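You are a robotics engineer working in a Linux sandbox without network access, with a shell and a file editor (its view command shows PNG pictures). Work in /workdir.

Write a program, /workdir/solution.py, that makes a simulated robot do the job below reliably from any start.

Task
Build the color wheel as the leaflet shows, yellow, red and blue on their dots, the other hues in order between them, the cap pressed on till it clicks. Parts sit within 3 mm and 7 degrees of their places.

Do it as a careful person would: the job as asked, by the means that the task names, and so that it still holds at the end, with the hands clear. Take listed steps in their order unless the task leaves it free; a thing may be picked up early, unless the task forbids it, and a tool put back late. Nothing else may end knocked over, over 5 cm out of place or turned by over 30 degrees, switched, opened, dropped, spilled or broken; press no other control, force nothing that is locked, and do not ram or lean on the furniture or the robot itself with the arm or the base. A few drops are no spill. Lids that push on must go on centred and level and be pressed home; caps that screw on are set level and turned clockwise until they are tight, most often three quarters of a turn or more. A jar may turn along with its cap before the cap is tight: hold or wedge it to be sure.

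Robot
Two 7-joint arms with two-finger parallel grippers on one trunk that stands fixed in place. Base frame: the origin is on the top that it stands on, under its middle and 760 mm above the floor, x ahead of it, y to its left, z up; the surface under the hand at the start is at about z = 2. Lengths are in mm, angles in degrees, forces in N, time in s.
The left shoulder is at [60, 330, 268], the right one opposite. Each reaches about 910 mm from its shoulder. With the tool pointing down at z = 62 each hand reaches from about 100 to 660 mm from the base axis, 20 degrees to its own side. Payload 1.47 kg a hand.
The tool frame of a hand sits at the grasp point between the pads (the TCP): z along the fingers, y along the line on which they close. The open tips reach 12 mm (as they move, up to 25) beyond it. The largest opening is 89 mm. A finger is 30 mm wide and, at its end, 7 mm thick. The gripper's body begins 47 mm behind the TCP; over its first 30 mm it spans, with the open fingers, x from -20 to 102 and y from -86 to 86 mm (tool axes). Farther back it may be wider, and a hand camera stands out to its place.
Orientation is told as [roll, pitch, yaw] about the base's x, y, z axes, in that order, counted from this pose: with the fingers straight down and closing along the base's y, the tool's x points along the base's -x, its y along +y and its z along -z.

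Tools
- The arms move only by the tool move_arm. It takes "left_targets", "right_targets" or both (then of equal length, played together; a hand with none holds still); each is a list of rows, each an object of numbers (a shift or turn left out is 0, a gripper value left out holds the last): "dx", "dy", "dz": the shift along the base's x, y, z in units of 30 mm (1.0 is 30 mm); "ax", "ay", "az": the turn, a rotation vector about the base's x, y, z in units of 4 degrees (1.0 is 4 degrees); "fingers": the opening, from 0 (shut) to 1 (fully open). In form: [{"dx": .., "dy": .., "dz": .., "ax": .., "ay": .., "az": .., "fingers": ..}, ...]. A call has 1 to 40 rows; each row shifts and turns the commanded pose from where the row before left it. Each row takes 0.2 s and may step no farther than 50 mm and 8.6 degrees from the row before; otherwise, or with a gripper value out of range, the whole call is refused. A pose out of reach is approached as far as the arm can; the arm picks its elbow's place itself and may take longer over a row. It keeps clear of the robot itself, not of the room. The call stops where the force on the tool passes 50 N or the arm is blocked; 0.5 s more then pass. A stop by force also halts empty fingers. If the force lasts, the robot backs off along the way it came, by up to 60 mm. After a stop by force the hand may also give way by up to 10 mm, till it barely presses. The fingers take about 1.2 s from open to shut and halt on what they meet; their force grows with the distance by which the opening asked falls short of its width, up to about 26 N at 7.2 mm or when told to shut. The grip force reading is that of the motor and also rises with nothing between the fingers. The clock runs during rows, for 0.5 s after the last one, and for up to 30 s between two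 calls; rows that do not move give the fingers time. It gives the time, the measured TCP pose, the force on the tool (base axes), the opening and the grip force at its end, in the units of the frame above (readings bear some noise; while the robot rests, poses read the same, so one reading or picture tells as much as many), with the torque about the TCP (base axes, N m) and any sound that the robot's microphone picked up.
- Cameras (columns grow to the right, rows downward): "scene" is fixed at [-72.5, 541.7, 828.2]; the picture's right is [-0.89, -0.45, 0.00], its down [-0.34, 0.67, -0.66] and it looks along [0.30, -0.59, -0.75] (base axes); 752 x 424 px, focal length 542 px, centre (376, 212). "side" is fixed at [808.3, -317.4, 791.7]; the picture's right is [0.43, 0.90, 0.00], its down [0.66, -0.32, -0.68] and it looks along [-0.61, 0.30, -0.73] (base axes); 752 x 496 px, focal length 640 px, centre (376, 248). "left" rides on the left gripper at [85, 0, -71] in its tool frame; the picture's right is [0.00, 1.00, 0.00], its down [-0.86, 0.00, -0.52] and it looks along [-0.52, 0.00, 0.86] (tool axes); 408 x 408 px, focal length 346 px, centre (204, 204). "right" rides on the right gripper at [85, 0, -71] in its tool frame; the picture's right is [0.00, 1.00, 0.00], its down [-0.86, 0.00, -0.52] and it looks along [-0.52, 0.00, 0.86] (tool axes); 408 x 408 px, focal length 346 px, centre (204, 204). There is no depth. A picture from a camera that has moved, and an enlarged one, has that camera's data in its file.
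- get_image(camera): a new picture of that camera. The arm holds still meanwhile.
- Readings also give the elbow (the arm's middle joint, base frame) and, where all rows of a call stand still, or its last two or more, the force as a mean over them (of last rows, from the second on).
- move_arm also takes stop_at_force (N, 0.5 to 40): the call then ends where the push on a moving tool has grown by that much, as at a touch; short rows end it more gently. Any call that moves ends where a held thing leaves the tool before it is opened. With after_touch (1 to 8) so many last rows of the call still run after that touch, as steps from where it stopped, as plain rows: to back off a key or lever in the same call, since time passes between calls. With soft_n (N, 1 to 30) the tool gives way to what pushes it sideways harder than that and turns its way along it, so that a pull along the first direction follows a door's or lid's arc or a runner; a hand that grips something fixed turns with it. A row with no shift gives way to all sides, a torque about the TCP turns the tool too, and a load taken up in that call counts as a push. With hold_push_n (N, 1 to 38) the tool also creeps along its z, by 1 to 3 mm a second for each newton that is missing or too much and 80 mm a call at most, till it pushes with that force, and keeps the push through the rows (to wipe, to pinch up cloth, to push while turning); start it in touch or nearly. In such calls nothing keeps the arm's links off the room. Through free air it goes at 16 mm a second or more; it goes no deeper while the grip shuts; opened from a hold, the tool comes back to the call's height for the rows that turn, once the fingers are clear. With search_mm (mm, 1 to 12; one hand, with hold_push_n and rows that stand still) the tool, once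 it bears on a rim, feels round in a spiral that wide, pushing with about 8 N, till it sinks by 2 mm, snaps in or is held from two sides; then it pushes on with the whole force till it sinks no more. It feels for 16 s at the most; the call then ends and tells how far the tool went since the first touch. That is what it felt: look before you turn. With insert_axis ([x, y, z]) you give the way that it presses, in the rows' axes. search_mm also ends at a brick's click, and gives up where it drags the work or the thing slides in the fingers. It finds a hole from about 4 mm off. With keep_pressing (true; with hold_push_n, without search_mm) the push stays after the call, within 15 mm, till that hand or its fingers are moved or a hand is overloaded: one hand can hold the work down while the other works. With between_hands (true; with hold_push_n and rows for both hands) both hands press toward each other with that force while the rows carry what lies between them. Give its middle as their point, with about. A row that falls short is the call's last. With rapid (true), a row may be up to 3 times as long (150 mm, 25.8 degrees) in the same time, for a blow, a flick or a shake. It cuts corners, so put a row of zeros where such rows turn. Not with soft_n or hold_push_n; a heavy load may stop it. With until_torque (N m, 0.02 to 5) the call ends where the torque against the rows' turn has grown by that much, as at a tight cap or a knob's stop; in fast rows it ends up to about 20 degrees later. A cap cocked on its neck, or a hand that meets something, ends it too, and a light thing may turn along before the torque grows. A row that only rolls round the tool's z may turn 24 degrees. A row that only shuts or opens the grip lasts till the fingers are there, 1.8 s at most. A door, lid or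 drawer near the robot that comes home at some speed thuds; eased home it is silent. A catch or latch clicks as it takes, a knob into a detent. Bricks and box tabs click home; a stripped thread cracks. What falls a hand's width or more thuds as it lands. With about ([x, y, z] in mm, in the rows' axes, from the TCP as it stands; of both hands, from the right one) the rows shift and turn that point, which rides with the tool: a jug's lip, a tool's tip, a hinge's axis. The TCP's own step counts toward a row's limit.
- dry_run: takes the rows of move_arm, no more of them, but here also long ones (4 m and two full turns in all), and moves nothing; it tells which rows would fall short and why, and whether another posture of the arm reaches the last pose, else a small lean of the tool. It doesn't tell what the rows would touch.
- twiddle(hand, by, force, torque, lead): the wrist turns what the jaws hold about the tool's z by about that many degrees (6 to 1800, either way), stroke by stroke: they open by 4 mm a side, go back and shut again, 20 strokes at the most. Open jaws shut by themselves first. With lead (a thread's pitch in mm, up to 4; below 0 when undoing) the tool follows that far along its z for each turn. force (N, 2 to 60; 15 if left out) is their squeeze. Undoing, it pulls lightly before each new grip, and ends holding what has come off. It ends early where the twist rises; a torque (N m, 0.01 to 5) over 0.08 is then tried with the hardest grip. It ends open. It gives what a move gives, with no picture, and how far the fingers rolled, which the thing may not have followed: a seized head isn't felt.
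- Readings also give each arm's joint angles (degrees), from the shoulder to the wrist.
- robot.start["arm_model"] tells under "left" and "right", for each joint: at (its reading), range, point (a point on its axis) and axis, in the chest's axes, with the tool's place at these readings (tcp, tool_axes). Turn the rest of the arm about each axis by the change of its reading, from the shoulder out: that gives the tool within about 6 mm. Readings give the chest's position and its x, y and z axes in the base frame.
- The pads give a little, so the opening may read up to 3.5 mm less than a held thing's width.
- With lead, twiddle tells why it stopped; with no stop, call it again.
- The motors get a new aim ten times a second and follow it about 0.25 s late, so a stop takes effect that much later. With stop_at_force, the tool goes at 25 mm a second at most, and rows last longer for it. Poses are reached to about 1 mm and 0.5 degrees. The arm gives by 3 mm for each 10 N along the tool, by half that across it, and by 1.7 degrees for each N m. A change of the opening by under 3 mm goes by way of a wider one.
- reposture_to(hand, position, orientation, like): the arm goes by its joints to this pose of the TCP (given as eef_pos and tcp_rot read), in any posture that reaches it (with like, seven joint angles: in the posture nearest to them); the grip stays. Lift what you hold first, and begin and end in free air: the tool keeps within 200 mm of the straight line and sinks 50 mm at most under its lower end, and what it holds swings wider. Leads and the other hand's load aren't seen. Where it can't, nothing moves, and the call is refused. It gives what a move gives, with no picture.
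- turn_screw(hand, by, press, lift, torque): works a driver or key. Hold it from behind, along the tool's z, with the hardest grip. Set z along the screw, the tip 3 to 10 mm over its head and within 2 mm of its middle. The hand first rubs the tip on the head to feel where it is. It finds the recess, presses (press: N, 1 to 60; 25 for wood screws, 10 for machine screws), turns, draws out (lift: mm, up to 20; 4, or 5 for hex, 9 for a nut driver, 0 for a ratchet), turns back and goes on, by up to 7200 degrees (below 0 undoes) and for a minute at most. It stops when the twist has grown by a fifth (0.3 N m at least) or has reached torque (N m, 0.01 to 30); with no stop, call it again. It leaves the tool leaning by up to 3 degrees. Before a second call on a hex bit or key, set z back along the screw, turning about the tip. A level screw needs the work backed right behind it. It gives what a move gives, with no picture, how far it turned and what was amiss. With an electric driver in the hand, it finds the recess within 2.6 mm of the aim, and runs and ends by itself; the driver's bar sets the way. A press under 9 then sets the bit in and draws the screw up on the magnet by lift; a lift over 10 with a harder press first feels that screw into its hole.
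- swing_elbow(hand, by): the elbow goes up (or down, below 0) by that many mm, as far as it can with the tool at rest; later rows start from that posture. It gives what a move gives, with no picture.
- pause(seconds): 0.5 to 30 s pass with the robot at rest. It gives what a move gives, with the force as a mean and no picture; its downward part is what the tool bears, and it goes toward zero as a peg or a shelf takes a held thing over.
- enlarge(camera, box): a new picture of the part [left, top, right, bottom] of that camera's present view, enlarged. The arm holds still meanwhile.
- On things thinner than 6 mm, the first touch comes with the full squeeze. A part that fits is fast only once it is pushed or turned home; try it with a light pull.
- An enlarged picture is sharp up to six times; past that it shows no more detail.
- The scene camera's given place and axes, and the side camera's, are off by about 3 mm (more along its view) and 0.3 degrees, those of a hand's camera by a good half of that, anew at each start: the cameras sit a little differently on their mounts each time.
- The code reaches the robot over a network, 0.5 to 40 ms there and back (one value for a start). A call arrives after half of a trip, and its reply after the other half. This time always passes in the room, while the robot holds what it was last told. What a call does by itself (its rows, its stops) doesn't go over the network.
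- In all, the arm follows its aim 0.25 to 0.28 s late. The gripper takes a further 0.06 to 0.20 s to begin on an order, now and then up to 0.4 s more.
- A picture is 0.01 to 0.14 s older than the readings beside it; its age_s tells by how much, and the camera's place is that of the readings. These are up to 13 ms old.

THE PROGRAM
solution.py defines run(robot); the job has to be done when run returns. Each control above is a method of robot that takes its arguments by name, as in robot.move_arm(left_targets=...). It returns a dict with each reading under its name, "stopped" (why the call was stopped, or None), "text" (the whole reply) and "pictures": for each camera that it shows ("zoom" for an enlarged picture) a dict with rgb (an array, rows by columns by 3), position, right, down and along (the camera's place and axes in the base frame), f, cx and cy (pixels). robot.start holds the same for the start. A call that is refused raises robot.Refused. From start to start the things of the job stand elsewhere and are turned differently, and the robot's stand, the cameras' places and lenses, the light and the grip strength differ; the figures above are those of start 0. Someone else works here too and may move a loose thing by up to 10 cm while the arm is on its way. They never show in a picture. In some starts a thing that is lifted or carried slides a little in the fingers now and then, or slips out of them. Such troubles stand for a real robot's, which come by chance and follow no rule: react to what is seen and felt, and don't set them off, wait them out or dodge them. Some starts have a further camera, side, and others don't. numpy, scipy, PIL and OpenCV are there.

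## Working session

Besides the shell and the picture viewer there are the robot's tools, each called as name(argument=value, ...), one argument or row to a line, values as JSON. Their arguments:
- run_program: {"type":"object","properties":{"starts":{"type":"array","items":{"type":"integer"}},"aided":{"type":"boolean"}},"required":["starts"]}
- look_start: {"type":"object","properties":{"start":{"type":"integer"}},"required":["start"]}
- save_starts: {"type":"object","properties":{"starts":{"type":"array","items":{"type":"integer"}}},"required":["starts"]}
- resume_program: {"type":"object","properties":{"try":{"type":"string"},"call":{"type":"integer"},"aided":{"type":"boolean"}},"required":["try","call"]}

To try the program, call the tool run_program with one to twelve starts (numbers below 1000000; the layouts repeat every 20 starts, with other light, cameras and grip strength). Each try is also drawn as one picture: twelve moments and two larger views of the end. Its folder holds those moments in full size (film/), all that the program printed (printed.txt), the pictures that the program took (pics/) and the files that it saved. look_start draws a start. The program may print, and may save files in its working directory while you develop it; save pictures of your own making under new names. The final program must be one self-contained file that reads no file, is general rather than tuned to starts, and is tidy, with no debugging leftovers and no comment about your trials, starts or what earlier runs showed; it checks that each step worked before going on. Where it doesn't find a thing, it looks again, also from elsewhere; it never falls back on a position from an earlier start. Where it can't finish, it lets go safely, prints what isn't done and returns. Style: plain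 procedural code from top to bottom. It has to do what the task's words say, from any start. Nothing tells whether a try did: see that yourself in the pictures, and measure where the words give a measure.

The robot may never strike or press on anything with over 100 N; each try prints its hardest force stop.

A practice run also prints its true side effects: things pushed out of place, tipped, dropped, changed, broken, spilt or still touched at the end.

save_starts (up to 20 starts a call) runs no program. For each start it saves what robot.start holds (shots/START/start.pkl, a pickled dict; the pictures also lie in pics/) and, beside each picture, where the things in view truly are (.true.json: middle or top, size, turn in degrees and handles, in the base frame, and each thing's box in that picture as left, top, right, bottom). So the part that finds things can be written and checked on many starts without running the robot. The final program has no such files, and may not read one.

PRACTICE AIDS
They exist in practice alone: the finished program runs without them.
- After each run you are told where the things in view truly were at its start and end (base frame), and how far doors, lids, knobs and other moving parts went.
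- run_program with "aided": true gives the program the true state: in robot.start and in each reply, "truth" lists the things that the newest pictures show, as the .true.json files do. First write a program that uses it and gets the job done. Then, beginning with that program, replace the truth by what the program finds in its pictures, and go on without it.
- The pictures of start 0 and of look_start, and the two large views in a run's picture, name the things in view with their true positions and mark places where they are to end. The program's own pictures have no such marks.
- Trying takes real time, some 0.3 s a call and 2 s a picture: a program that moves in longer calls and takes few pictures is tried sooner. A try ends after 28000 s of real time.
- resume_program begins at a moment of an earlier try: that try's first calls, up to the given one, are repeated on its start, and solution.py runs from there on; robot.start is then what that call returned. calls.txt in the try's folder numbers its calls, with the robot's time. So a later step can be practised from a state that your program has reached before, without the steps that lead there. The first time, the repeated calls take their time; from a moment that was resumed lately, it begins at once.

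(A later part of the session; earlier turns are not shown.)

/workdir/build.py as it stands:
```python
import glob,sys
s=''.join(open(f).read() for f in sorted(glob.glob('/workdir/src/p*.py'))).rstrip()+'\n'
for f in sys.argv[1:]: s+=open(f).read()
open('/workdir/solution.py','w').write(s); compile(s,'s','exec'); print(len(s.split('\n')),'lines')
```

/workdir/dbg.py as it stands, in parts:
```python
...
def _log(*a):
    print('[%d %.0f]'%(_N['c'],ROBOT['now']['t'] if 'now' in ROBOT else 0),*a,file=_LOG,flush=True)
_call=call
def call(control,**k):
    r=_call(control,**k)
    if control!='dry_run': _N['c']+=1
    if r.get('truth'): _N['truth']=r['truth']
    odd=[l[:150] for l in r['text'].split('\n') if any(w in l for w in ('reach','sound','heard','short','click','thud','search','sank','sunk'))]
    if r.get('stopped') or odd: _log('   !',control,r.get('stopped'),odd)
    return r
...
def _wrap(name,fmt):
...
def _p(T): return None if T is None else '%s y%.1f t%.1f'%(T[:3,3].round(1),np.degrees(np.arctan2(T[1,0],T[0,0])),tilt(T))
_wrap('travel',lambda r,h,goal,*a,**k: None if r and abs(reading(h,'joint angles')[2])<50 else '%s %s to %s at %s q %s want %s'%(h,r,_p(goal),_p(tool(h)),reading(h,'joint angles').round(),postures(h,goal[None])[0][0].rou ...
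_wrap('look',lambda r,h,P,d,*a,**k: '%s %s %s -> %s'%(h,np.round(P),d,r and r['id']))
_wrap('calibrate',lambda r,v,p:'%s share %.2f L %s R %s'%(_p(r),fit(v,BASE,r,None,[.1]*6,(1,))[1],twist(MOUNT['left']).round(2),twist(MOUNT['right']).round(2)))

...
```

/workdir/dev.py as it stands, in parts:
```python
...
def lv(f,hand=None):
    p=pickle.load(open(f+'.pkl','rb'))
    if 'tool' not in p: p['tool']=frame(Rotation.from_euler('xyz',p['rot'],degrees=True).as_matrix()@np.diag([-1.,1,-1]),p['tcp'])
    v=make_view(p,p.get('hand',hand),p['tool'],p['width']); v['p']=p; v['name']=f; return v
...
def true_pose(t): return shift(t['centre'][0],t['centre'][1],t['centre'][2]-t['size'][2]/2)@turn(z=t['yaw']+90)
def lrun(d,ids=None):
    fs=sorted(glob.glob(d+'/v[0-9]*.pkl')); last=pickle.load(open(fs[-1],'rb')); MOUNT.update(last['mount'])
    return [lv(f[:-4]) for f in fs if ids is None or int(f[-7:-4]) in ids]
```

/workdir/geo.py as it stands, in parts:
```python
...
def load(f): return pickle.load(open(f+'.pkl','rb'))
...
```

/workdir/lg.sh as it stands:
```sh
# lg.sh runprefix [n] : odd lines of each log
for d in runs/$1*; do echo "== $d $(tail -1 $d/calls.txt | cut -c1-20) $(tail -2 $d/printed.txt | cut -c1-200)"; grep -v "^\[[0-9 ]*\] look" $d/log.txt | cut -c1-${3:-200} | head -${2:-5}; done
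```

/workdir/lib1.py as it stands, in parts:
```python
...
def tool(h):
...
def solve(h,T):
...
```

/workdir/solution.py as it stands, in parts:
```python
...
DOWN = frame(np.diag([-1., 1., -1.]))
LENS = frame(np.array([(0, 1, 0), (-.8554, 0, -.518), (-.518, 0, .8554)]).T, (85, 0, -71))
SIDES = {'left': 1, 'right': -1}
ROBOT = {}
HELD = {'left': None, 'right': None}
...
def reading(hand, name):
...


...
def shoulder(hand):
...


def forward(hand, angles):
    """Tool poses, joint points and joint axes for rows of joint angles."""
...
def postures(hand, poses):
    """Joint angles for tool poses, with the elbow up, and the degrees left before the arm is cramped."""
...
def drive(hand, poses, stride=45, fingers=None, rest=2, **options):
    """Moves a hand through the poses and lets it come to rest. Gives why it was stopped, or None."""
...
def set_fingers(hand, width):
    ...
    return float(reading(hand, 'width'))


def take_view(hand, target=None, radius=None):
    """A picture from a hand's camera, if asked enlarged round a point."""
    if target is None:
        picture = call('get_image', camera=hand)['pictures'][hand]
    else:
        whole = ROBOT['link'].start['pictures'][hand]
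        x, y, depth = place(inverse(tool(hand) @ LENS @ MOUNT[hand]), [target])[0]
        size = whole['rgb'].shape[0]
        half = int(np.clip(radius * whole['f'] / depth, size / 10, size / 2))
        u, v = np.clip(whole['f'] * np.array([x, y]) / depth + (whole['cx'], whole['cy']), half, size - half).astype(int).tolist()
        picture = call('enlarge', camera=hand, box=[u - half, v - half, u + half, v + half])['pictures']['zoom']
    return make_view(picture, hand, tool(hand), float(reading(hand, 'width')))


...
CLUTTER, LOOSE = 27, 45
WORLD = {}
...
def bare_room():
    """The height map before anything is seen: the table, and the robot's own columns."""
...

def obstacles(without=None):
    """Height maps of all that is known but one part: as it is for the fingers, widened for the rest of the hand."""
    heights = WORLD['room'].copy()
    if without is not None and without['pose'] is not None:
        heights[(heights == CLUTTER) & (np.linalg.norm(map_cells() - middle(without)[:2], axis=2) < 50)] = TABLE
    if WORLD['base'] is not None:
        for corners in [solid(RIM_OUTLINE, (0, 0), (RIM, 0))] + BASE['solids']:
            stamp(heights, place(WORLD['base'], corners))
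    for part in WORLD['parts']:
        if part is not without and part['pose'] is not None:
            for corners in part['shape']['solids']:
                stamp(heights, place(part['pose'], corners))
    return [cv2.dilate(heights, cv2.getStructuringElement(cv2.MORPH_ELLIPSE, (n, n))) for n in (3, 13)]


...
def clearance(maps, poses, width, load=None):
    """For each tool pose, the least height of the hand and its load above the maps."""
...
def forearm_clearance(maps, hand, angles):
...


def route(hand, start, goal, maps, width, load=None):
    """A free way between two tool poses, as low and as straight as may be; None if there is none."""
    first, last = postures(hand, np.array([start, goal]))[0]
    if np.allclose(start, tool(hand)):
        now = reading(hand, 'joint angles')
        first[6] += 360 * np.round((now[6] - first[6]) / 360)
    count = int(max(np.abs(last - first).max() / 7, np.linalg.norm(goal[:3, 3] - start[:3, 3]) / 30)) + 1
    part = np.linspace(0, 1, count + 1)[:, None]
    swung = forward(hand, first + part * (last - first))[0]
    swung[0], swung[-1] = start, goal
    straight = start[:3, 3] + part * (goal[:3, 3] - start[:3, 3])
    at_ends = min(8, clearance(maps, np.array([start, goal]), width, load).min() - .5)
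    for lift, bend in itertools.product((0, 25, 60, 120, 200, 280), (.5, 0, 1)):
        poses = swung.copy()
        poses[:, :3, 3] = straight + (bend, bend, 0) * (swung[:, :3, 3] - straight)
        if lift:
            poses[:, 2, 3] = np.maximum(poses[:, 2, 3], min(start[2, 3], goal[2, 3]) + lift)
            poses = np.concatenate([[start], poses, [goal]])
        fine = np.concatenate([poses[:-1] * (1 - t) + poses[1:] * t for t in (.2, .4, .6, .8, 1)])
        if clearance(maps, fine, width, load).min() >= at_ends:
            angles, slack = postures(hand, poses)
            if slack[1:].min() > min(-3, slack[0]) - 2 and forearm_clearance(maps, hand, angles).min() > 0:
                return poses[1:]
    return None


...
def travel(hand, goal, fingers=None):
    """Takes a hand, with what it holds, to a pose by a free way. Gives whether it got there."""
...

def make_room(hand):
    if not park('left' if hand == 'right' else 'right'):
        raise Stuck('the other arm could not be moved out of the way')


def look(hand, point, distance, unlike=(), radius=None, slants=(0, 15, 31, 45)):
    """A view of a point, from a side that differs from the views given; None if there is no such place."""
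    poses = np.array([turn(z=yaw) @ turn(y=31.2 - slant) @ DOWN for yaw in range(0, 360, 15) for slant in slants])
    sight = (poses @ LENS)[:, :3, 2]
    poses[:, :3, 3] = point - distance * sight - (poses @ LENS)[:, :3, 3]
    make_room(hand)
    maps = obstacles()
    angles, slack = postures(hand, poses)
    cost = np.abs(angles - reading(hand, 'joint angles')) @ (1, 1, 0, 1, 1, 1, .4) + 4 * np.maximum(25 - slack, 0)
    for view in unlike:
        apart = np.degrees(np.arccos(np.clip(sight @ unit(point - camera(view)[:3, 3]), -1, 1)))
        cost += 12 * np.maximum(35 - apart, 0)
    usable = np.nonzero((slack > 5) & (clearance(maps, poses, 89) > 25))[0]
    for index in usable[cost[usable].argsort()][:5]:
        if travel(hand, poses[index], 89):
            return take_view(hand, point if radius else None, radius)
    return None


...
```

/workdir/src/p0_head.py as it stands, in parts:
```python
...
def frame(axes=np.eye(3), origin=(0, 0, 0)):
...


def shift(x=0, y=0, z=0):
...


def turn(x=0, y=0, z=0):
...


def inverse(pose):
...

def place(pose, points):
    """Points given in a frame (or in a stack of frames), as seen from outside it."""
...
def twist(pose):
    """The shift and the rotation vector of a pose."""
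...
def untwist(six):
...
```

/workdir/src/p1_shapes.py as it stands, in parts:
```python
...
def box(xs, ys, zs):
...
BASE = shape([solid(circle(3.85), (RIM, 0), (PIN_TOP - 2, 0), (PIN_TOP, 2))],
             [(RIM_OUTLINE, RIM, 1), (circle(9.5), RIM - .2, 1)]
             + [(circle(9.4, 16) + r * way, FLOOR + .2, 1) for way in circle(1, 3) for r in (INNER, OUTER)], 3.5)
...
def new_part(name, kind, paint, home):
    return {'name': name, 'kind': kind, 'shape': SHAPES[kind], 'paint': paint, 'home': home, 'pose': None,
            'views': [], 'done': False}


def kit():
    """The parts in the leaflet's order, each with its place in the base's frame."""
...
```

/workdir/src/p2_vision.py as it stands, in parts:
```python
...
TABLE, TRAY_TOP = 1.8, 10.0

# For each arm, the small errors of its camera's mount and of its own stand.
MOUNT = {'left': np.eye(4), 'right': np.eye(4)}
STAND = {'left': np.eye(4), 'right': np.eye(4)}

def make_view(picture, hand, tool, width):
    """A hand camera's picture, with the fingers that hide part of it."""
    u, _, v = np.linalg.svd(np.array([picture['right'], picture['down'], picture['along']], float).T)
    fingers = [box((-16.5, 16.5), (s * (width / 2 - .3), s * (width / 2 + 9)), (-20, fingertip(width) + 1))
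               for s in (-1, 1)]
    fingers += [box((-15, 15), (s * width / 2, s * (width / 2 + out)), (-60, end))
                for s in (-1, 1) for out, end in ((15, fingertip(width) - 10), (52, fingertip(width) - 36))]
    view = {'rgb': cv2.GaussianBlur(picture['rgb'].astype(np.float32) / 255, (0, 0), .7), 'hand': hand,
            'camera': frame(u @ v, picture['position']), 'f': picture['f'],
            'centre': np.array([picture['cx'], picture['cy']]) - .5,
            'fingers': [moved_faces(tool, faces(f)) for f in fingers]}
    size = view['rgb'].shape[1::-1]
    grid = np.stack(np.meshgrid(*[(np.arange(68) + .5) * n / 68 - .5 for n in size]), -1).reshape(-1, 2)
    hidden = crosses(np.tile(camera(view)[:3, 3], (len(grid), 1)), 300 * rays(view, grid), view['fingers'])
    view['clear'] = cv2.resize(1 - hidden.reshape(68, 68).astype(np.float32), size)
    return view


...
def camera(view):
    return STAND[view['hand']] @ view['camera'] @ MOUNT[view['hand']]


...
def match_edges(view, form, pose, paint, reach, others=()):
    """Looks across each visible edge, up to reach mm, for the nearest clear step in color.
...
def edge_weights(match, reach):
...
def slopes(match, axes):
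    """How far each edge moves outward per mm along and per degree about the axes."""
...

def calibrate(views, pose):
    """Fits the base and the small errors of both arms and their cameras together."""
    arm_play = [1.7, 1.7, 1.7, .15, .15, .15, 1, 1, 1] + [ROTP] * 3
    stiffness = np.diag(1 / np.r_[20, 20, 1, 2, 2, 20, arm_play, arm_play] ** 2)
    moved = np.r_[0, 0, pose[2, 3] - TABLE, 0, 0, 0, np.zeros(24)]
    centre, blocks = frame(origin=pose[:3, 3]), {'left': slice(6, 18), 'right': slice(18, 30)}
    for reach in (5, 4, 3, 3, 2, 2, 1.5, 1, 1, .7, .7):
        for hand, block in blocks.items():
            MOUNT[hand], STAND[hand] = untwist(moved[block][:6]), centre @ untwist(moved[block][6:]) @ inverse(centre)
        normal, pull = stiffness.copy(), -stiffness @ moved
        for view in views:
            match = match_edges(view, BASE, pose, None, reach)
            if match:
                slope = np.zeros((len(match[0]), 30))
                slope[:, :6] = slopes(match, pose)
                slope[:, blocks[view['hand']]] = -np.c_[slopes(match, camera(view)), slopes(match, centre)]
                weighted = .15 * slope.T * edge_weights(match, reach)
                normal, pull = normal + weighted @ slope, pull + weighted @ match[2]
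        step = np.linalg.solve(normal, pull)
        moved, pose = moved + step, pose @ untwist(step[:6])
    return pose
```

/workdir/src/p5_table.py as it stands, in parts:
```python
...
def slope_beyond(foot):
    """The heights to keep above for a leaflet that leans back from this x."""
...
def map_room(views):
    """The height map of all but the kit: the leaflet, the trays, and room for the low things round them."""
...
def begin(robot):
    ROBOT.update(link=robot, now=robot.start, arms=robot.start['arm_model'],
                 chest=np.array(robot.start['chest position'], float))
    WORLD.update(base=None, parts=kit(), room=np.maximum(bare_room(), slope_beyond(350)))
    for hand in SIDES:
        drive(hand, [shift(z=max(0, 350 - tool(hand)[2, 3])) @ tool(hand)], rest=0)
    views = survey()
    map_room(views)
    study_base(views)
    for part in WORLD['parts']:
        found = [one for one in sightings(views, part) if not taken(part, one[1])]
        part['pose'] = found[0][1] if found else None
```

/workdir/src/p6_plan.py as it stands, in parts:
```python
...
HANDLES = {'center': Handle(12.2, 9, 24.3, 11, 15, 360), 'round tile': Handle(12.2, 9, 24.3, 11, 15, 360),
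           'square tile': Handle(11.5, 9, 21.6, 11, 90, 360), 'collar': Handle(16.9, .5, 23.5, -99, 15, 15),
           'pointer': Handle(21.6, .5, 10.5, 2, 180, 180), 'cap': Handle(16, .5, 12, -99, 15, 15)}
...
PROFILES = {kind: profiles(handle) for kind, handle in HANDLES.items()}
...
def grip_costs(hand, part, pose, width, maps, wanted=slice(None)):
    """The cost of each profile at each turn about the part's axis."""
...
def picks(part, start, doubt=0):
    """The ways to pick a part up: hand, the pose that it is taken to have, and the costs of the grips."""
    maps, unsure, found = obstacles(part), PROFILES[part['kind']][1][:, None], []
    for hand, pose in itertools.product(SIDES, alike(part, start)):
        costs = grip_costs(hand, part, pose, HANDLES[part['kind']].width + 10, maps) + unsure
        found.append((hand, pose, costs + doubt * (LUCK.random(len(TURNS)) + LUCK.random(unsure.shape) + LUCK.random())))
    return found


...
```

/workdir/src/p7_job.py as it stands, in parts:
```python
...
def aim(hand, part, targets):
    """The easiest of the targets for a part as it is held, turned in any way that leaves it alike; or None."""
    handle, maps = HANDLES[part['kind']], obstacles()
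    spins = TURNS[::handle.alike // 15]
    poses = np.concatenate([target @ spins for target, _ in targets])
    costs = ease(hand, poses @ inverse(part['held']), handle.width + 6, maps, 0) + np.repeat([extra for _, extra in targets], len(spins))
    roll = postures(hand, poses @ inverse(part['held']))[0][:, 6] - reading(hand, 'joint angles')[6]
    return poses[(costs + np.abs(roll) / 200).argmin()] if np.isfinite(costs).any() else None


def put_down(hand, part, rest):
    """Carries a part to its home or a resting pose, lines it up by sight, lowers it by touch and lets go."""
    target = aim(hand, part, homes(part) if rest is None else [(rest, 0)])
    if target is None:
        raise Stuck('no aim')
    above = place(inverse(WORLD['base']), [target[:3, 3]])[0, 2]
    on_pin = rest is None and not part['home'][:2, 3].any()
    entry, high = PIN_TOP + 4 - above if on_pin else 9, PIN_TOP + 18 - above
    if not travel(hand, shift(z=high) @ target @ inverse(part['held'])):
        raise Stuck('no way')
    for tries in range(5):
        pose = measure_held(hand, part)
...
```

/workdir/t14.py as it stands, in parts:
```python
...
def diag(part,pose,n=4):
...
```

```bash
cd /workdir
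python - <<'E'
s=open('src/p2_vision.py').read()
a=s.index("\n# For each arm, the small"); b=s.index("def make_view")
s=s[:a]+"MOUNT = {}\n\n\n"+s[b:]
s=s.replace("""    u, _, v = np.linalg.svd(np.array([picture['right'], picture['down'], picture['along']], float).T)
""","").replace("""            'camera': frame(u @ v, picture['position']), 'f': picture['f'],
            'centre': np.array([picture['cx'], picture['cy']]) - .5,
""","""            'tool': tool, 'f': picture['f'], 'centre': np.array([picture['cx'], picture['cy']]) - .5,
""")
s=s.replace("return STAND[view['hand']] @ view['camera'] @ MOUNT[view['hand']]","return view['tool'] @ MOUNT[view['hand']]")
s=s.replace("def make_view(",'''def camera_given(picture):
    u, _, v = np.linalg.svd(np.array([picture['right'], picture['down'], picture['along']], float).T)
    return frame(u @ v, picture['position'])


def make_view(''')
a=s.index('def calibrate(')
s=s[:a]+'''def calibrate(views, pose):
    """Fits the base and the small errors of both cameras' mounts together."""
    stiffness = np.diag(1 / np.r_[[20, 20, 1, 2, 2, 20], np.tile([2, 2, 2, .15, .15, .15], 2)] ** 2)
    moved, blocks = np.r_[0, 0, pose[2, 3] - TABLE, np.zeros(15)], {'left': slice(6, 12), 'right': slice(12, 18)}
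    for reach in (5, 4, 3, 3, 2, 2, 1.5, 1, 1, .7, .7):
        normal, pull = stiffness.copy(), -stiffness @ moved
        for view in views:
            match = match_edges(view, BASE, pose, None, reach)
            if match:
                slope = np.zeros((len(match[0]), 18))
                slope[:, :6], slope[:, blocks[view['hand']]] = slopes(match, pose), -slopes(match, camera(view))
                weighted = .15 * slope.T * edge_weights(match, reach)
                normal, pull = normal + weighted @ slope, pull + weighted @ match[2]
        step = np.linalg.solve(normal, pull)
        moved, pose = moved + step, pose @ untwist(step[:6])
        for hand, block in blocks.items():
            MOUNT[hand] = MOUNT[hand] @ untwist(step[block])
    return pose


'''
open('src/p2_vision.py','w').write(s)
s=open('src/p4_arm.py').read()
s=s.replace("LENS = frame(np.array([(0, 1, 0), (-.8554, 0, -.518), (-.518, 0, .8554)]).T, (85, 0, -71))\n","")
s=s.replace("tool(hand) @ LENS @ MOUNT[hand]","tool(hand) @ MOUNT[hand]").replace("poses @ LENS","poses @ MOUNT[hand]")
open('src/p4_arm.py','w').write(s)
s=open('src/p5_table.py').read()
s=s.replace("""    for hand in SIDES:
        drive(hand, [shift(z=max""","""    for hand in SIDES:
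        MOUNT[hand] = inverse(tool(hand)) @ camera_given(robot.start['pictures'][hand])
        drive(hand, [shift(z=max""")
open('src/p5_table.py','w').write(s)
s=open('dev.py').read()
a=s.index('def lrun')
s=s[:a]+'''def lrun(d,ids=None):
    fs=sorted(glob.glob(d+'/v[0-9]*.pkl')); last=pickle.load(open(fs[-1],'rb')); MOUNT.update(last['mount'])
    if abs(MOUNT['left'][0,3])<20:
        if not os.path.exists(d+'/mount.pkl'):
            for f in fs[:12]: p=pickle.load(open(f,'rb')); MOUNT[p['hand']]=inverse(p['tool'])@camera_given(p)
            b=calibrate([lv(f[:-4]) for f in fs[:18]],last['base']); pickle.dump((dict(MOUNT),b),open(d+'/mount.pkl','wb'))
        MOUNT.update(pickle.load(open(d+'/mount.pkl','rb'))[0])
    return [lv(f[:-4]) for f in fs if ids is None or int(f[-7:-4]) in ids]
MOUNT.update({h:frame(np.array([(0, 1, 0), (-.8554, 0, -.518), (-.518, 0, .8554)]).T, (85, 0, -71)) for h in SIDES}); LENS=MOUNT['left'].copy()
'''
open('dev.py','w').write(s)
s=open('dbg.py').read()
s=s.replace("twist(MOUNT['left']).round(2),twist(MOUNT['right']).round(2)","MOUNT['left'][:3,3].round(1),MOUNT['right'][:3,3].round(1)")
open('dbg.py','w').write(s)
E
cat > x1.py <<'E'
def run(robot):
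    ROBOT.update(link=robot, now=robot.start, arms=robot.start['arm_model'], chest=np.array(robot.start['chest position'], float))
    WORLD.update(base=None, parts=kit(), room=np.maximum(bare_room(), slope_beyond(350)))
    def go(hand,P,dq=0):
        q=postures(hand,P[None])[0][0]; t=ROBOT['now']['t']; q0=reading(hand,'joint angles')
        o=Rotation.from_matrix((P@DOWN)[:3,:3]).as_euler('xyz',degrees=True)
        try: r=call('reposture_to',hand=hand,position=P[:3,3].tolist(),orientation=o.tolist(),like=q.tolist())
        except robot.Refused as e: _log('refused',str(e)[:300]); return
        a=tool(hand); _log(hand,'dt %.1f'%(r['t']-t),'dq %.0f'%np.abs(q-q0).max(),'err',twist(inverse(P)@a).round(1),'q',reading(hand,'joint angles').round(),'want',q.round(), r['text'][:110].replace('\n',' | ') if dq else '')
        call('move_arm',**{hand+'_targets':[{'dx':0.}]*2}); _log('      after',twist(inverse(a)@tool(hand)).round(1))
    T=lambda x,y,z,yaw,p=0: shift(x,y,z)@turn(z=yaw)@turn(y=p)@DOWN
    go('left',T(250,560,300,90),1); go('right',T(250,-560,300,-90))
    go('right',T(250,-300,150,0)); go('right',T(250,0,120,60)); go('right',T(250,0,120,-60)); go('right',T(250,3,120,-60)); go('right',T(200,250,120,90,15)); go('right',T(280,-450,120,0,-30))
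    go('right',T(200,-50,120,-30,45)); go('right',T(200,-50,120,150,-45)); go('right',T(250,-560,300,-90))
    go('left',T(183,-207,110,33)); go('left',T(170,-304,110,180,25)); go('left',T(270,400,110,90,-30));go('left',T(250,-540,300,90))
E
python build.py dbg.py x1.py
```

```text
1318 lines
```

run_program(
  starts=[7],
  aided=true,
)

```text
start 7: the program ran to its end; ended at 46 s after 26 calls; force stops 0; side effects: none; picture: runs/014_start7/film.png
truly, at the start (base frame, mm): color wheel base middle [243.0, -23.0, 35.0], turned -80.0 degrees; yellow tile middle [267.0, 265.0, 23.0], turned -90.0 degrees; amber tile middle [325.0, 210.0, 21.0], turned -98.0 degrees; orange tile middle [165.0, 330.0, 18.0], turned -89.0 degrees; vermilion tile middle [325.0, 375.0, 21.0], turned -80.0 degrees; red tile middle [167.0, 190.0, 19.0], turned -71.0 degrees; magenta tile middle [325.0, 320.0, 21.0], turned -105.0 degrees; violet tile middle [200.0, 397.0, 23.0], turned -6.0 degrees; indigo tile middle [267.0, 320.0, 21.0], turned -98.0 degrees; blue tile middle [325.0, 265.0, 23.0], turned 80.0 degrees; teal tile middle [209.0, 265.0, 21.0], turned -80.0 degrees; green tile middle [267.0, 210.0, 23.0], turned 90.0 degrees; lime tile middle [267.0, 375.0, 21.0], turned 80.0 degrees; yellow center piece middle [265.0, -213.0, 23.0], turned -90.0 degrees; red center piece middle [323.0, -213.0, 23.0], turned -90.0 degrees; blue center piece middle [182.0, -207.0, 23.0], turned 108.0 degrees
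truly, at the end (base frame, mm): color wheel base middle [243.0, -23.0, 35.0], turned -80.0 degrees; yellow tile middle [267.0, 265.0, 23.0], turned -90.0 degrees; amber tile middle [325.0, 210.0, 21.0], turned -98.0 degrees; orange tile middle [165.0, 330.0, 18.0], turned -89.0 degrees; vermilion tile middle [325.0, 375.0, 21.0], turned -80.0 degrees; red tile middle [167.0, 190.0, 19.0], turned -71.0 degrees; magenta tile middle [325.0, 320.0, 21.0], turned -105.0 degrees; violet tile middle [200.0, 397.0, 23.0], turned -6.0 degrees; indigo tile middle [267.0, 320.0, 21.0], turned -98.0 degrees; blue tile middle [325.0, 265.0, 23.0], turned 80.0 degrees; teal tile middle [209.0, 265.0, 21.0], turned -80.0 degrees; green tile middle [267.0, 210.0, 23.0], turned 90.0 degrees; lime tile middle [267.0, 375.0, 21.0], turned 80.0 degrees; yellow center piece middle [265.0, -213.0, 23.0], turned -90.0 degrees; red center piece middle [323.0, -213.0, 23.0], turned -90.0 degrees; blue center piece middle [182.0, -207.0, 23.0], turned 108.0 degrees
```

```bash
cd /workdir && cut -c1-330 runs/014_start7/log.txt | sed 's/  */ /g'
```

```text
[1 7] left dt 6.8 dq 292 err [ 0.3 -0.2 0.1 0.2 -0.1 0.2] q [ -46. -36. -3. 137. -2. 79. -139.] want [ -50. -36. 0. 137. 0. 79. -140.] t: 6.8 | left_eef_pos: [250.2, 559.7, 299.9] | left_tcp_rot: [-0.2, -0.1, 89.8] | left_contact_force: [0.4, 0.6, 0.0
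[2 8] after [-0.1 0. 0. -0. 0.1 -0.1]
[3 11] right dt 3.1 dq 87 err [ 0.2 0.3 0.1 0. -0.1 0.1] q [ -47. -36. -3. 137. -2. 79. -139.] want [ -50. -36. 0. 137. -0. 79. -140.] 
[4 12] after [ 0. 0. 0. -0. 0. 0.]
[5 14] right dt 1.9 dq 56 err [-0.8 0.5 0.1 0.1 0. 0.1] q [ 11. -60. -2. 173. -2. 67. -169.] want [ 9. -61. 0. 173. -0. 67. -171.] 
[6 15] after [ 1. -0.4 0. 0.1 -0. -0. ]
[7 18] right dt 2.2 dq 53 err [-0.2 0.1 0. 0.2 -0.1 -0.1] q [ 90. -8. -30. 144. -6. 43. -175.] want [ 60. -7. 0. 144. -0. 43. -180.] 
[8 18] after [ 0.1 -0.2 0. -0.1 0. 0.1]
[9 21] right dt 3.0 dq 115 err [ 0.4 0.3 -0.4 -0.2 -0.2 0.2] q [ 62. -7. -2. 144. -1. 43. -59.] want [ 60. -7. 0. 144. -0. 43. -60.] 
[10 22] after [ 0. 0. 0. -0. 0. -0.2]
[11 23] right dt 0.8 dq 2 err [ 0. 0. -0.2 -0.2 -0.2 0.1] q [ 62. -7. -1. 144. -1. 43. -59.] want [ 60. -7. 0. 144. -0. 43. -60.] 
[12 24] after [ 0.1 -0.2 0.1 -0. 0. -0.1]
[12 24] refused it found no way there; nothing moved
[13 27] right dt 2.9 dq 178 err [ 0.2 -0.3 -0.2 0.1 -0.2 0.3] q [ 35. -64. -50. 170. 114. -45. 37.] want [-39. -66. 0. 189. 31. 37. 119.] 
[14 28] after [-0.2 0.3 0.2 0. 0.1 -0.3]
[15 32] right dt 4.2 dq 180 err [ 0. -0. 0.3 -0.2 0. -0.1] q [ 43. -6. -6. 149. 45. 66. -143.] want [ 37. -6. 0. 149. 45. 66. -143.] 
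[16 33] after [ 0.1 0.2 -0.2 0. -0. 0.1]
[17 37] right dt 4.2 dq 180 err [-0.2 0.1 -0.1 0.1 0.3 -0.1] q [ 35. -6. 2. 149. 45. 66. 37.] want [ 37. -6. 0. 149. 45. 66. 37.] 
[18 38] after [0. 0.1 0.1 0. 0. 0. ]
[19 42] right dt 4.2 dq 177 err [ 0.2 -0.5 -0.2 -0.2 -0. 0.1] q [ -47. -36. -3. 137. -2. 79. -139.] want [ -50. -36. 0. 137. -0. 79. -140.] 
[20 43] after [ 0.3 0.4 0.2 0.1 -0. 0. ]
[20 43] refused it found no way there; nothing moved
[20 43] refused it found no way there; nothing moved
[21 46] left dt 2.3 dq 79 err [ 0.2 0.6 0.4 -0.1 -0.1 -0. ] q [ 8. -42. 0. 175. -36. 57. -59.] want [ 8. -42. 0. 175. -36. 57. -59.] 
[22 46] after [-0.3 -0.2 -0.2 0. 0.1 0. ]
[22 46] refused it found no way there; nothing moved
```

```bash
cd /workdir && python - <<'E'
s=open('src/p4_arm.py').read()
a=s.index('def route('); b=s.index('def make_room(')
s=s[:a]+'''def swing(hand, first, last):
    """The joint angles and tool poses on the way from one posture to another, and the straight line beside it."""
    part = np.linspace(0, 1, int((np.abs(last - first) * (3, 3, 2, 3, 2, 2, 1)).max() / 8) + 2)[:, None]
    angles = first + part * (last - first)
    poses = forward(hand, angles)[0]
    return angles, poses, poses[0, :3, 3] + part * (poses[-1, :3, 3] - poses[0, :3, 3])


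def route(hand, goal, maps, width, load):
    """Postures that lead freely to a tool pose, as low and as few as may be; None if there are none."""
    def free(first, last):
        angles, poses, straight = swing(hand, first, last)
        return (np.linalg.norm(poses[:, :3, 3] - straight, axis=1).max() < 110
                and poses[:, 2, 3].min() > straight[:, 2].min() - 25
                and clearance(maps, poses, width, load).min() >= margin and forearm_clearance(maps, hand, angles).min() > 0)

    now, end = reading(hand, 'joint angles'), postures(hand, goal[None])[0][0]
    _, swung, straight = swing(hand, now, end)
    margin = min(8, clearance(maps, swung[[0, -1]], width, load).min() - 2)
    for lift, bend in itertools.product((0, 25, 60, 120, 200, 280), (.5, 0, 1)):
        poses = swung.copy()
        poses[:, :3, 3] = straight + (bend, bend, 0) * (swung[:, :3, 3] - straight)
        poses[:, 2, 3] = np.maximum(poses[:, 2, 3], straight[:, 2].min() + lift)
        angles, slack = postures(hand, poses[np.linspace(0, len(poses) - 1, 9).round().astype(int)])
        left, way = list(angles[slack > -3]) + [end], [now]
        while left:
            reached = next((i for i in reversed(range(len(left))) if free(way[-1], left[i])), None)
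            if reached is None:
                break
            way, left = way + [left[reached]], left[reached + 1:]
        if not left:
            return way[1:]
    return None


def travel(hand, goal, fingers=None):
    """Takes a hand, with what it holds, to a pose by a free way. Gives whether it got there."""
    part, width = HELD[hand], float(reading(hand, 'width'))
    if fingers and not part and abs(fingers - width) > 2:
        width = set_fingers(hand, fingers)
    maps = [np.maximum(heights, LOOSE) for heights in obstacles()]
    way = route(hand, goal, maps, width, part and place(part['held'], part['shape']['corners']))
    if way is None:
        return False
    for angles, pose in zip(way, [*forward(hand, np.array(way))[0][:-1], goal]):
        orientation = Rotation.from_matrix((pose @ DOWN)[:3, :3]).as_euler('xyz', degrees=True)
        try:
            if call('reposture_to', hand=hand, position=pose[:3, 3].tolist(), orientation=orientation.tolist(),
                    like=angles.tolist())['stopped']:
                return False
        except ROBOT['link'].Refused:
            return False
    drive(hand, [], rest=1)
    off = twist(inverse(goal) @ tool(hand))
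    return np.linalg.norm(off[:3]) < 6 and np.linalg.norm(off[3:]) < 3


def park(hand):
    """Lifts a hand and takes it out to its own side, clear of the work and of the other arm."""
    spot = shoulder(hand) * (1, 1, 0) + (200, 240 * SIDES[hand], 420)
    if np.linalg.norm(tool(hand)[:3, 3] - spot) < 20:
        return True
    poses = np.array([shift(*spot) @ turn(z=yaw) @ DOWN for yaw in range(0, 360, 20)])
    roll = postures(hand, poses)[0][:, 6]
    order = np.abs(roll - np.clip(reading(hand, 'joint angles')[6], -100, 100)).argsort()
    return any(travel(hand, pose) for pose in poses[order[:3]])


'''+s[b:]
open('src/p4_arm.py','w').write(s)
s=open('src/p6_plan.py').read()
s=s.replace("width + 10, maps) + unsure","width + 10, maps) + unsure + part['failed'].count(hand) * 4")
open('src/p6_plan.py','w').write(s)
s=open('src/p1_shapes.py').read()
s=s.replace("'views': [], 'done': False}","'views': [], 'failed': [], 'done': False}")
open('src/p1_shapes.py','w').write(s)
s=open('src/p7_job.py').read()
s=s.replace("""            put_down(hand, part, rest)
    raise""","""            put_down(hand, part, rest)
        else:
            part['failed'].append(hand)
    raise""")
open('src/p7_job.py','w').write(s)
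s=open('dbg.py').read()
s=s.replace("    r=_call(control,**k)\n","""    try: r=_call(control,**k)
    except Exception as e: _log('   ! refused',control,str(e)[:80],np.round(k.get('position',0)),np.round(k.get('like',0))); raise
""")
s=s.replace("abs(reading(h,'joint angles')[2])<50","abs(reading(h,'joint angles')[2])<25")
s+='''_wrap('aim',lambda r,h,p,t:None if r is not None else 'NONE gap %s'%[clearance(obstacles(),(x@inverse(p['held']))[None],HANDLES[p['kind']].width+6).round(1) for x,_ in t])
'''
open('dbg.py','w').write(s)
E
cat > t18.py <<'E'
from t14 import *
from t14 import _p
V=lrun('runs/013_start3'); v=V[-1]; WORLD.update(base=v['p']['base'],parts=kit()); map_room(V[:12])
for p in WORLD['parts']: p['pose']=v['p']['poses'][p['name']]
part=WORLD['parts'][0]; maps=obstacles(part); home=WORLD['base']@part['home']
c=grip_costs('right',part,home,18.2,maps); G=PROFILES['center'][0]
for g,r in zip(G,c): print(round(twist(g@DOWN)[4]),place(inverse(g),[(0,0,16.65)])[0].round(1),'tip',place(g,box((-15.5,15.5),(0,),(25,)))[:,2].min().round(1),np.isfinite(r).sum(),r.min().round(1))
E
OMP_NUM_THREADS=1 python t18.py
```

```text
-90 [11.5  0.  16.5] tip 12.6 0 inf
-75 [11.5  0.  18.5] tip 11.1 0 inf
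-60 [11.5  0.  21.5] tip 11.4 0 inf
-45 [11.5  0.  21.5] tip 11.3 5 16.3
-30 [ 6.   0.  24.5] tip 11.5 13 7.0
-30 [11.5  0.  21.5] tip 11.6 8 8.4
-15 [-0.   0.  23.5] tip 11.2 18 2.3
-15 [-6.   0.  25.5] tip 11.6 15 2.3
-15 [ 6.   0.  22.5] tip 11.8 15 3.4
-15 [11.5  0.  20.5] tip 11.3 12 2.3
0 [ 0.   0.  19.5] tip 11.1 22 1.3
0 [-6.   0.  19.5] tip 11.1 18 1.2
0 [ 6.   0.  19.5] tip 11.1 16 1.2
0 [-11.5   0.   19.5] tip 11.1 16 1.2
0 [11.5  0.  19.5] tip 11.1 14 1.2
15 [ 0.   0.  23.5] tip 11.2 16 2.3
15 [-6.   0.  22.5] tip 11.8 15 3.4
15 [ 6.   0.  25.5] tip 11.6 13 2.3
15 [-11.5   0.   20.5] tip 11.3 12 2.3
30 [-6.   0.  24.5] tip 11.5 10 7.3
30 [-11.5   0.   21.5] tip 11.6 7 8.4
45 [-11.5   0.   21.5] tip 11.3 4 16.3
60 [-11.5   0.   21.5] tip 11.4 5 27.7
75 [-11.5   0.   18.5] tip 11.1 0 inf
90 [-11.5   0.   16.5] tip 12.6 0 inf
```

```bash
cd /workdir && python - <<'E'
s=open('src/p4_arm.py').read()
s=s.replace("def obstacles(without=None):","def obstacles(without=None, brush=3):").replace("for n in (3, 13)]","for n in (brush, brush + 10)]")
open('src/p4_arm.py','w').write(s)
s=open('src/p7_job.py').read()
s=s.replace("handle, maps = HANDLES[part['kind']], obstacles()","handle, maps = HANDLES[part['kind']], obstacles(brush=1)")
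open('src/p7_job.py','w').write(s)
E
python build.py dbg.py
```

```text
1316 lines
```

run_program(
  starts=[7,3],
  aided=true,
)

```text
start 7: the program ran to its end; ended at 568 s after 389 calls; force stops 0; side effects: wheel red is still touched; picture: runs/015_start7/film.png
truly, at the start (base frame, mm): color wheel base middle [243.0, -23.0, 35.0], turned -80.0 degrees; yellow tile middle [267.0, 265.0, 23.0], turned -90.0 degrees; amber tile middle [325.0, 210.0, 21.0], turned -98.0 degrees; orange tile middle [165.0, 330.0, 18.0], turned -89.0 degrees; vermilion tile middle [325.0, 375.0, 21.0], turned -80.0 degrees; red tile middle [167.0, 190.0, 19.0], turned -71.0 degrees; magenta tile middle [325.0, 320.0, 21.0], turned -105.0 degrees; violet tile middle [200.0, 397.0, 23.0], turned -6.0 degrees; indigo tile middle [267.0, 320.0, 21.0], turned -98.0 degrees; blue tile middle [325.0, 265.0, 23.0], turned 80.0 degrees; teal tile middle [209.0, 265.0, 21.0], turned -80.0 degrees; green tile middle [267.0, 210.0, 23.0], turned 90.0 degrees; lime tile middle [267.0, 375.0, 21.0], turned 80.0 degrees; yellow center piece middle [265.0, -213.0, 23.0], turned -90.0 degrees; red center piece middle [323.0, -213.0, 23.0], turned -90.0 degrees; blue center piece middle [182.0, -207.0, 23.0], turned 108.0 degrees
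truly, at the end (base frame, mm): color wheel base middle [243.0, -23.0, 35.0], turned -80.0 degrees; yellow tile middle [267.0, 265.0, 23.0], turned -90.0 degrees; amber tile middle [325.0, 210.0, 21.0], turned -98.0 degrees; orange tile middle [165.0, 330.0, 18.0], turned -89.0 degrees; vermilion tile middle [325.0, 375.0, 21.0], turned -80.0 degrees; red tile middle [249.0, 579.0, 394.0], turned 86.0 degrees; magenta tile middle [325.0, 320.0, 21.0], turned -105.0 degrees; violet tile middle [200.0, 397.0, 23.0], turned -6.0 degrees; indigo tile middle [267.0, 320.0, 21.0], turned -98.0 degrees; blue tile middle [200.0, 28.0, 33.0], turned 40.0 degrees; teal tile middle [209.0, 265.0, 21.0], turned -80.0 degrees; green tile middle [267.0, 210.0, 23.0], turned 90.0 degrees; lime tile middle [267.0, 375.0, 21.0], turned 80.0 degrees; yellow center piece middle [273.0, -17.0, 33.0], turned -80.0 degrees; red center piece middle [233.0, -52.0, 33.0], turned 160.0 degrees; blue center piece middle [224.0, -1.0, 33.0], turned 40.0 degrees
Not finished: no way.

start 3: the program ran to its end; ended at 519 s after 351 calls; force stops 0; side effects: none; picture: runs/015_start3/film.png
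truly, at the start (base frame, mm): color wheel base middle [267.0, 60.0, 35.0], turned -90.0 degrees; yellow tile middle [267.0, 315.0, 23.0], turned -90.0 degrees; amber tile middle [325.0, 260.0, 21.0], turned -98.0 degrees; orange tile middle [209.0, 370.0, 23.0], turned 90.0 degrees; vermilion tile middle [337.0, 445.0, 21.0], turned 172.0 degrees; red tile middle [163.0, 223.0, 17.0], turned -131.0 degrees; magenta tile middle [325.0, 370.0, 21.0], turned -105.0 degrees; violet tile middle [209.0, 425.0, 23.0], turned -90.0 degrees; indigo tile middle [267.0, 370.0, 21.0], turned -98.0 degrees; blue tile middle [325.0, 315.0, 23.0], turned 80.0 degrees; teal tile middle [202.0, 295.0, 21.0], turned 79.0 degrees; green tile middle [267.0, 260.0, 23.0], turned 90.0 degrees; lime tile middle [267.0, 456.0, 21.0], turned -138.0 degrees; yellow center piece middle [265.0, -163.0, 23.0], turned -90.0 degrees; red center piece middle [323.0, -163.0, 23.0], turned -90.0 degrees; blue center piece middle [207.0, -163.0, 23.0], turned -90.0 degrees
truly, at the end (base frame, mm): color wheel base middle [267.0, 60.0, 35.0], turned -90.0 degrees; yellow tile middle [267.0, 315.0, 23.0], turned -90.0 degrees; amber tile middle [325.0, 260.0, 21.0], turned -98.0 degrees; orange tile middle [209.0, 370.0, 23.0], turned 90.0 degrees; vermilion tile middle [337.0, 445.0, 21.0], turned 172.0 degrees; red tile middle [234.0, 2.0, 33.0], turned 150.0 degrees; magenta tile middle [325.0, 370.0, 21.0], turned -105.0 degrees; violet tile middle [209.0, 425.0, 23.0], turned -90.0 degrees; indigo tile middle [267.0, 370.0, 21.0], turned -98.0 degrees; blue tile middle [233.0, 118.0, 33.0], turned 30.0 degrees; teal tile middle [202.0, 295.0, 21.0], turned 79.0 degrees; green tile middle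 [267.0, 260.0, 23.0], turned 90.0 degrees; lime tile middle [267.0, 456.0, 21.0], turned -138.0 degrees; yellow center piece middle [297.0, 60.0, 33.0], turned -90.0 degrees; red center piece middle [252.0, 34.0, 33.0], turned 150.0 degrees; blue center piece middle [252.0, 86.0, 33.0], turned 30.0 degrees
Not finished: no grip was found for the red tile.
```

```bash
cd /workdir && sh lg.sh 015_start3 100 175 | sed 's/  */ /g; s/center piece/cen/' | head -75
```

```text
== runs/015_start3 347 519.2 s move_arm Not finished: no grip was found for the red tile.
[43 53] map_room trays ['[ 267.1 -222.4 10.6] y0.1 t0.1', '[267.1 343. 10. ] y0.1 t0.2'] (2.3s)
[65 83] calibrate [267.1 59.9 2. ] y-0.0 t0.1 share 0.92 L [ 87.4 0.2 -71.9] R [ 83.8 -1. -70.4] 
[71 118] inspect blue cen 0.88 [ 207.2 -163.1 10.1] y-0.0 t0.1 mid [ 207.2 -163.1 22.6] v[19, 20] true [207.0, -163.0, 23.0] y0.0 t0 
[71 118] misplacement blue cen 253.3 mm 120.0 deg [-193.3 163.4 -10.1 0.1 -0.1] 
[71 118] plan blue cen left lean 0 pitch 0 c[ 0. 0. 20.] rest None 
[79 134] support 0.94 v[21] [ 207.2 -163. 10. ] y0.0 t0.0 
[82 140] feel short 0.4 F[-0.3 -0.1 0. ] 
[85 144] pick_up True w12.5 
[88 148] held v22 w12.5 ('moved', array([ 0.3, 0.1, -0.4, 0.5, -0.6, 0.3]), 'off', array([-0.4, 0.3, 66.6, -0.6, -0.6, -0.3]))
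[89 148] base_in_place 0.95 [ 0.2 -0. -0.2 0.1 -0.1 -0. ] 
[92 152] held v24 w12.5 ('moved', array([ 0.1, -0.1, -0.1, -0.3, 0.3, -0.2]), 'off', array([-0.5, 1. , 8.6, 0.4, 0.3, 0.2]))
[93 152] base_in_place 0.90 [-0.1 -0.4 0.2 -0. 0.1 0.1] 
[95 153] held v26 w12.5 ('moved', array([ 0. , -0. , -0. , -0.1, -0.1, -0.1]), 'off', array([ 0.1, -0.7, 9.4, 0.2, -0.4, -0.3]))
[97 155] held v27 w12.5 ('moved', array([-0. , -0. , 0. , 0. , -0. , 0.1]), 'off', array([-0.8, 0.2, 9.1, -0.1, -0.1, 0.2]))
[99 156] held v28 w12.5 ('moved', array([ 0. , 0. , -0. , 0. , 0.1, -0. ]), 'off', array([ 0.6, -0.3, 8.5, -0.1, -0. , 0.2]))
[101 159] ! move_arm stopped in row 8 (left hand): the force on the tool changed by as much as was asked; the commanded pose now lies on the row's line, as far along as the
[101 159] feel short 0.7 F[0. 0.1 0.5] 
[111 170] inspect blue cen 0.66 [252. 86.3 19.9] y119.7 t0.0 mid [252. 86.3 32.4] v[29, 30] true [252.0, 86.0, 33.0] y120.0 t0 (1.1s)
[111 170] misplacement blue cen 0.3 mm 0.3 deg [ 0.3 -0.1 -0. -0. -0. ] 
[121 183] inspect red cen 0.91 [ 323.2 -162.9 10. ] y0.0 t0.1 mid [ 323.2 -162.9 22.5] v[31, 32] true [323.0, -163.0, 23.0] y0.0 t0 (1.2s)
[121 183] misplacement red cen 209.5 mm 120.0 deg [134.8 160. -10.1 0. 0.2] 
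[121 183] plan red cen left lean 0 pitch 0 c[ 0. 0. 20.] rest None 
[129 196] support 0.94 v[33] [ 323.1 -163. 9.9] y0.0 t0.1 
[132 203] feel short -0.3 F[-0.3 1.1 -0.3] 
[135 207] pick_up True w12.3 
[138 213] held v34 w12.3 ('moved', array([-0. , -0.3, -0.1, -0.6, -0.3, -0.6]), 'off', array([ 0.6, -0. , 66.3, 0.7, -0.1, 0.5]))
[139 213] base_in_place 0.93 [-0.2 0.1 -0.1 -0. 0. 0.1] 
[142 217] held v36 w12.3 ('moved', array([-0. , 0.1, 0. , 0.3, 0.2, 0.2]), 'off', array([ 0.6, 0.6, 9.1, -0.3, 0.1, -0.1]))
[143 217] base_in_place 0.92 [0.1 0.2 0.3 0.1 0. 0.1] 
[145 219] held v38 w12.3 ('moved', array([-0. , -0. , -0. , -0.1, 0.2, -0.1]), 'off', array([ 0.2, 0.2, 9. , -0.2, 0.2, -0.1]))
[146 221] ! move_arm stopped in row 10 (left hand): the force on the tool changed by as much as was asked; the commanded pose now lies on the row's line, as far along as th
[146 221] feel short 1.3 F[0. 1. 0.6] 
[156 233] inspect red cen 0.66 [252.1 33.8 19.5] y-120.1 t0.1 mid [252.1 33.8 32. ] v[39, 40] true [252.0, 34.0, 33.0] y-120.0 t0 (1.2s)
[156 233] misplacement red cen 0.5 mm 0.1 deg [ 0. 0.1 -0.5 -0.1 0.1] 
[165 248] inspect yellow cen 0.92 [ 265. -163. 10.] y0.1 t0.1 mid [ 265. -163. 22.5] v[41, 42] true [265.0, -163.0, 23.0] y0.0 t0 (1.3s)
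[165 248] misplacement yellow cen 225.5 mm 0.1 deg [ -32.2 -222.9 -10.2 0.1 -0. ] 
[165 248] plan yellow cen left lean 0 pitch 0 c[ 0. 0. 20.] rest None 
[173 261] support 0.94 v[43] [ 264.9 -162.9 9.8] y0.1 t0.0 
[176 267] feel short 0.0 F[-0.2 -0.3 0.8] 
[180 273] pick_up False w18.1 
[190 284] inspect yellow cen 0.91 [ 252.2 -221.4 10. ] y-2.2 t0.1 mid [ 252.2 -221.4 22.5] v[44, 45] true [252.0, -221.0, 23.0] y-2.0 t0 (1.3s)
[190 284] misplacement yellow cen 285.0 mm 2.2 deg [ -45. -281.3 -10.2 0.1 0. ] 
[190 284] plan yellow cen left lean 0 pitch 0 c[ 0. 0. 20.] rest None 
[198 296] support 0.94 v[46] [ 252.2 -221.2 10.1] y-2.1 t0.0 
[201 303] feel short -0.7 F[ 0.3 -0.6 0.8] 
[204 307] pick_up True w12.3 
[207 310] held v47 w12.3 ('moved', array([ 0.1, 0.1, -0.1, 0.3, -0.1, 0.5]), 'off', array([ 0.1, 0.2, 66.1, -0.4, 0. , -0.6]))
[208 310] base_in_place 0.90 [-0.3 -0. 0.1 0. -0. 0. ] 
[211 314] held v49 w12.3 ('moved', array([ 0. , 0. , -0. , 0.1, -0.5, 0. ]), 'off', array([-0.6, -0. , 8.9, 0.1, -0.4, -0.1]))
[212 314] base_in_place 0.92 [-0.3 -0. 0.3 -0. 0.1 -0. ] 
[213 316] ! move_arm stopped in row 8 (left hand): the force on the tool changed by as much as was asked; the commanded pose now lies on the row's line, as far along as the
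[213 316] feel short 1.6 F[0.8 0.6 1.4] 
[223 327] inspect yellow cen 0.52 [297.6 59.8 19.9] y0.1 t0.0 mid [297.6 59.8 32.4] v[51, 52] true [297.0, 60.0, 33.0] y0.0 t0 
[223 327] misplacement yellow cen 0.4 mm 0.1 deg [ 0.4 -0.2 -0. 0. 0. ] 
[229 333] inspect blue tile 0.85 [325.2 315.3 10.1] y170.0 t0.0 mid [325.2 315.3 22.6] v[53, 54] true [325.0, 315.0, 23.0] y170.0 t0 (1.0s)
[229 333] misplacement blue tile 217.6 mm 50.0 deg [ 124.9 -178. -9.7 -0. -0.1] 
[229 333] plan blue tile left lean 15 pitch 15 c[12. 0. 21.] rest None 
[233 339] support 0.92 v[55] [325.2 315.4 9.9] y170.0 t0.1 
[236 345] feel short -0.4 F[-0.2 0.1 0.2] 
[239 349] pick_up True w12.4 
[242 352] held v56 w12.4 ('moved', array([ 0.5, -0. , -0.4, 0.5, -0.2, 0.2]), 'off', array([-0.2, -0.4, 66.4, -0.5, -0.3, -0.3]))
[243 352] base_in_place 0.95 [ 0.1 -0.3 -0.2 0. -0.1 0. ] 
[246 356] held v58 w12.4 ('moved', array([ 0.6, -0. , -0.8, -0.4, -0.8, -0.1]), 'off', array([-0.8, 0. , 9.1, 0.8, -0.6, 0.3]))
[247 356] base_in_place 0.91 [ 0.2 -0.4 0.3 0. -0. -0. ] 
[249 357] held v60 w12.4 ('moved', array([ 0. , 0. , -0. , 0. , -0.1, -0.1]), 'off', array([-0.3, 0. , 9. , -0.2, -0.1, -0.1]))
[250 360] ! move_arm stopped in row 9 (left hand): the force on the tool changed by as much as was asked; the commanded pose now lies on the row's line, as far along as the
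[250 360] feel short 1.8 F[ 0.3 -0.2 0.8] 
[260 370] inspect blue tile 0.62 [232.8 118.1 19.9] y120.3 t0.0 mid [232.8 118.1 32.4] v[61, 62] true [233.0, 118.0, 33.0] y120.0 t0 (1.1s)
[260 370] misplacement blue tile 0.7 mm 0.3 deg [ 0.3 0.6 -0. 0. -0. ] 
[266 381] inspect red tile 0.85 [167.2 225.2 5.3] y-43.2 t21.9 mid [163.2 222.7 16.9] v[63, 64] true [163.0, 223.0, 17.0] y-41.0 t22 
[266 381] misplacement red tile 233.6 mm 76.8 deg [-160.4 -169.2 -14.4 21.7 9.5] 
[266 381] plan red tile right lean 8 pitch 15 c[-12. 0. 21.] rest None 
[271 391] ! refused reposture_to it found no way there; nothing moved [147. 218. 104.] [ 84. 23. 0. 108. -11. 48. -136.]
[271 391] travel right False to [146.5 217.6 104.5] y-132.6 t171.6 at [ 357.7 -195.1 261.7] y101.9 t174.4 q [ 28. -29. 0. 138. -6. 71. -72.] want [ 84. 23. 0. 108.
```

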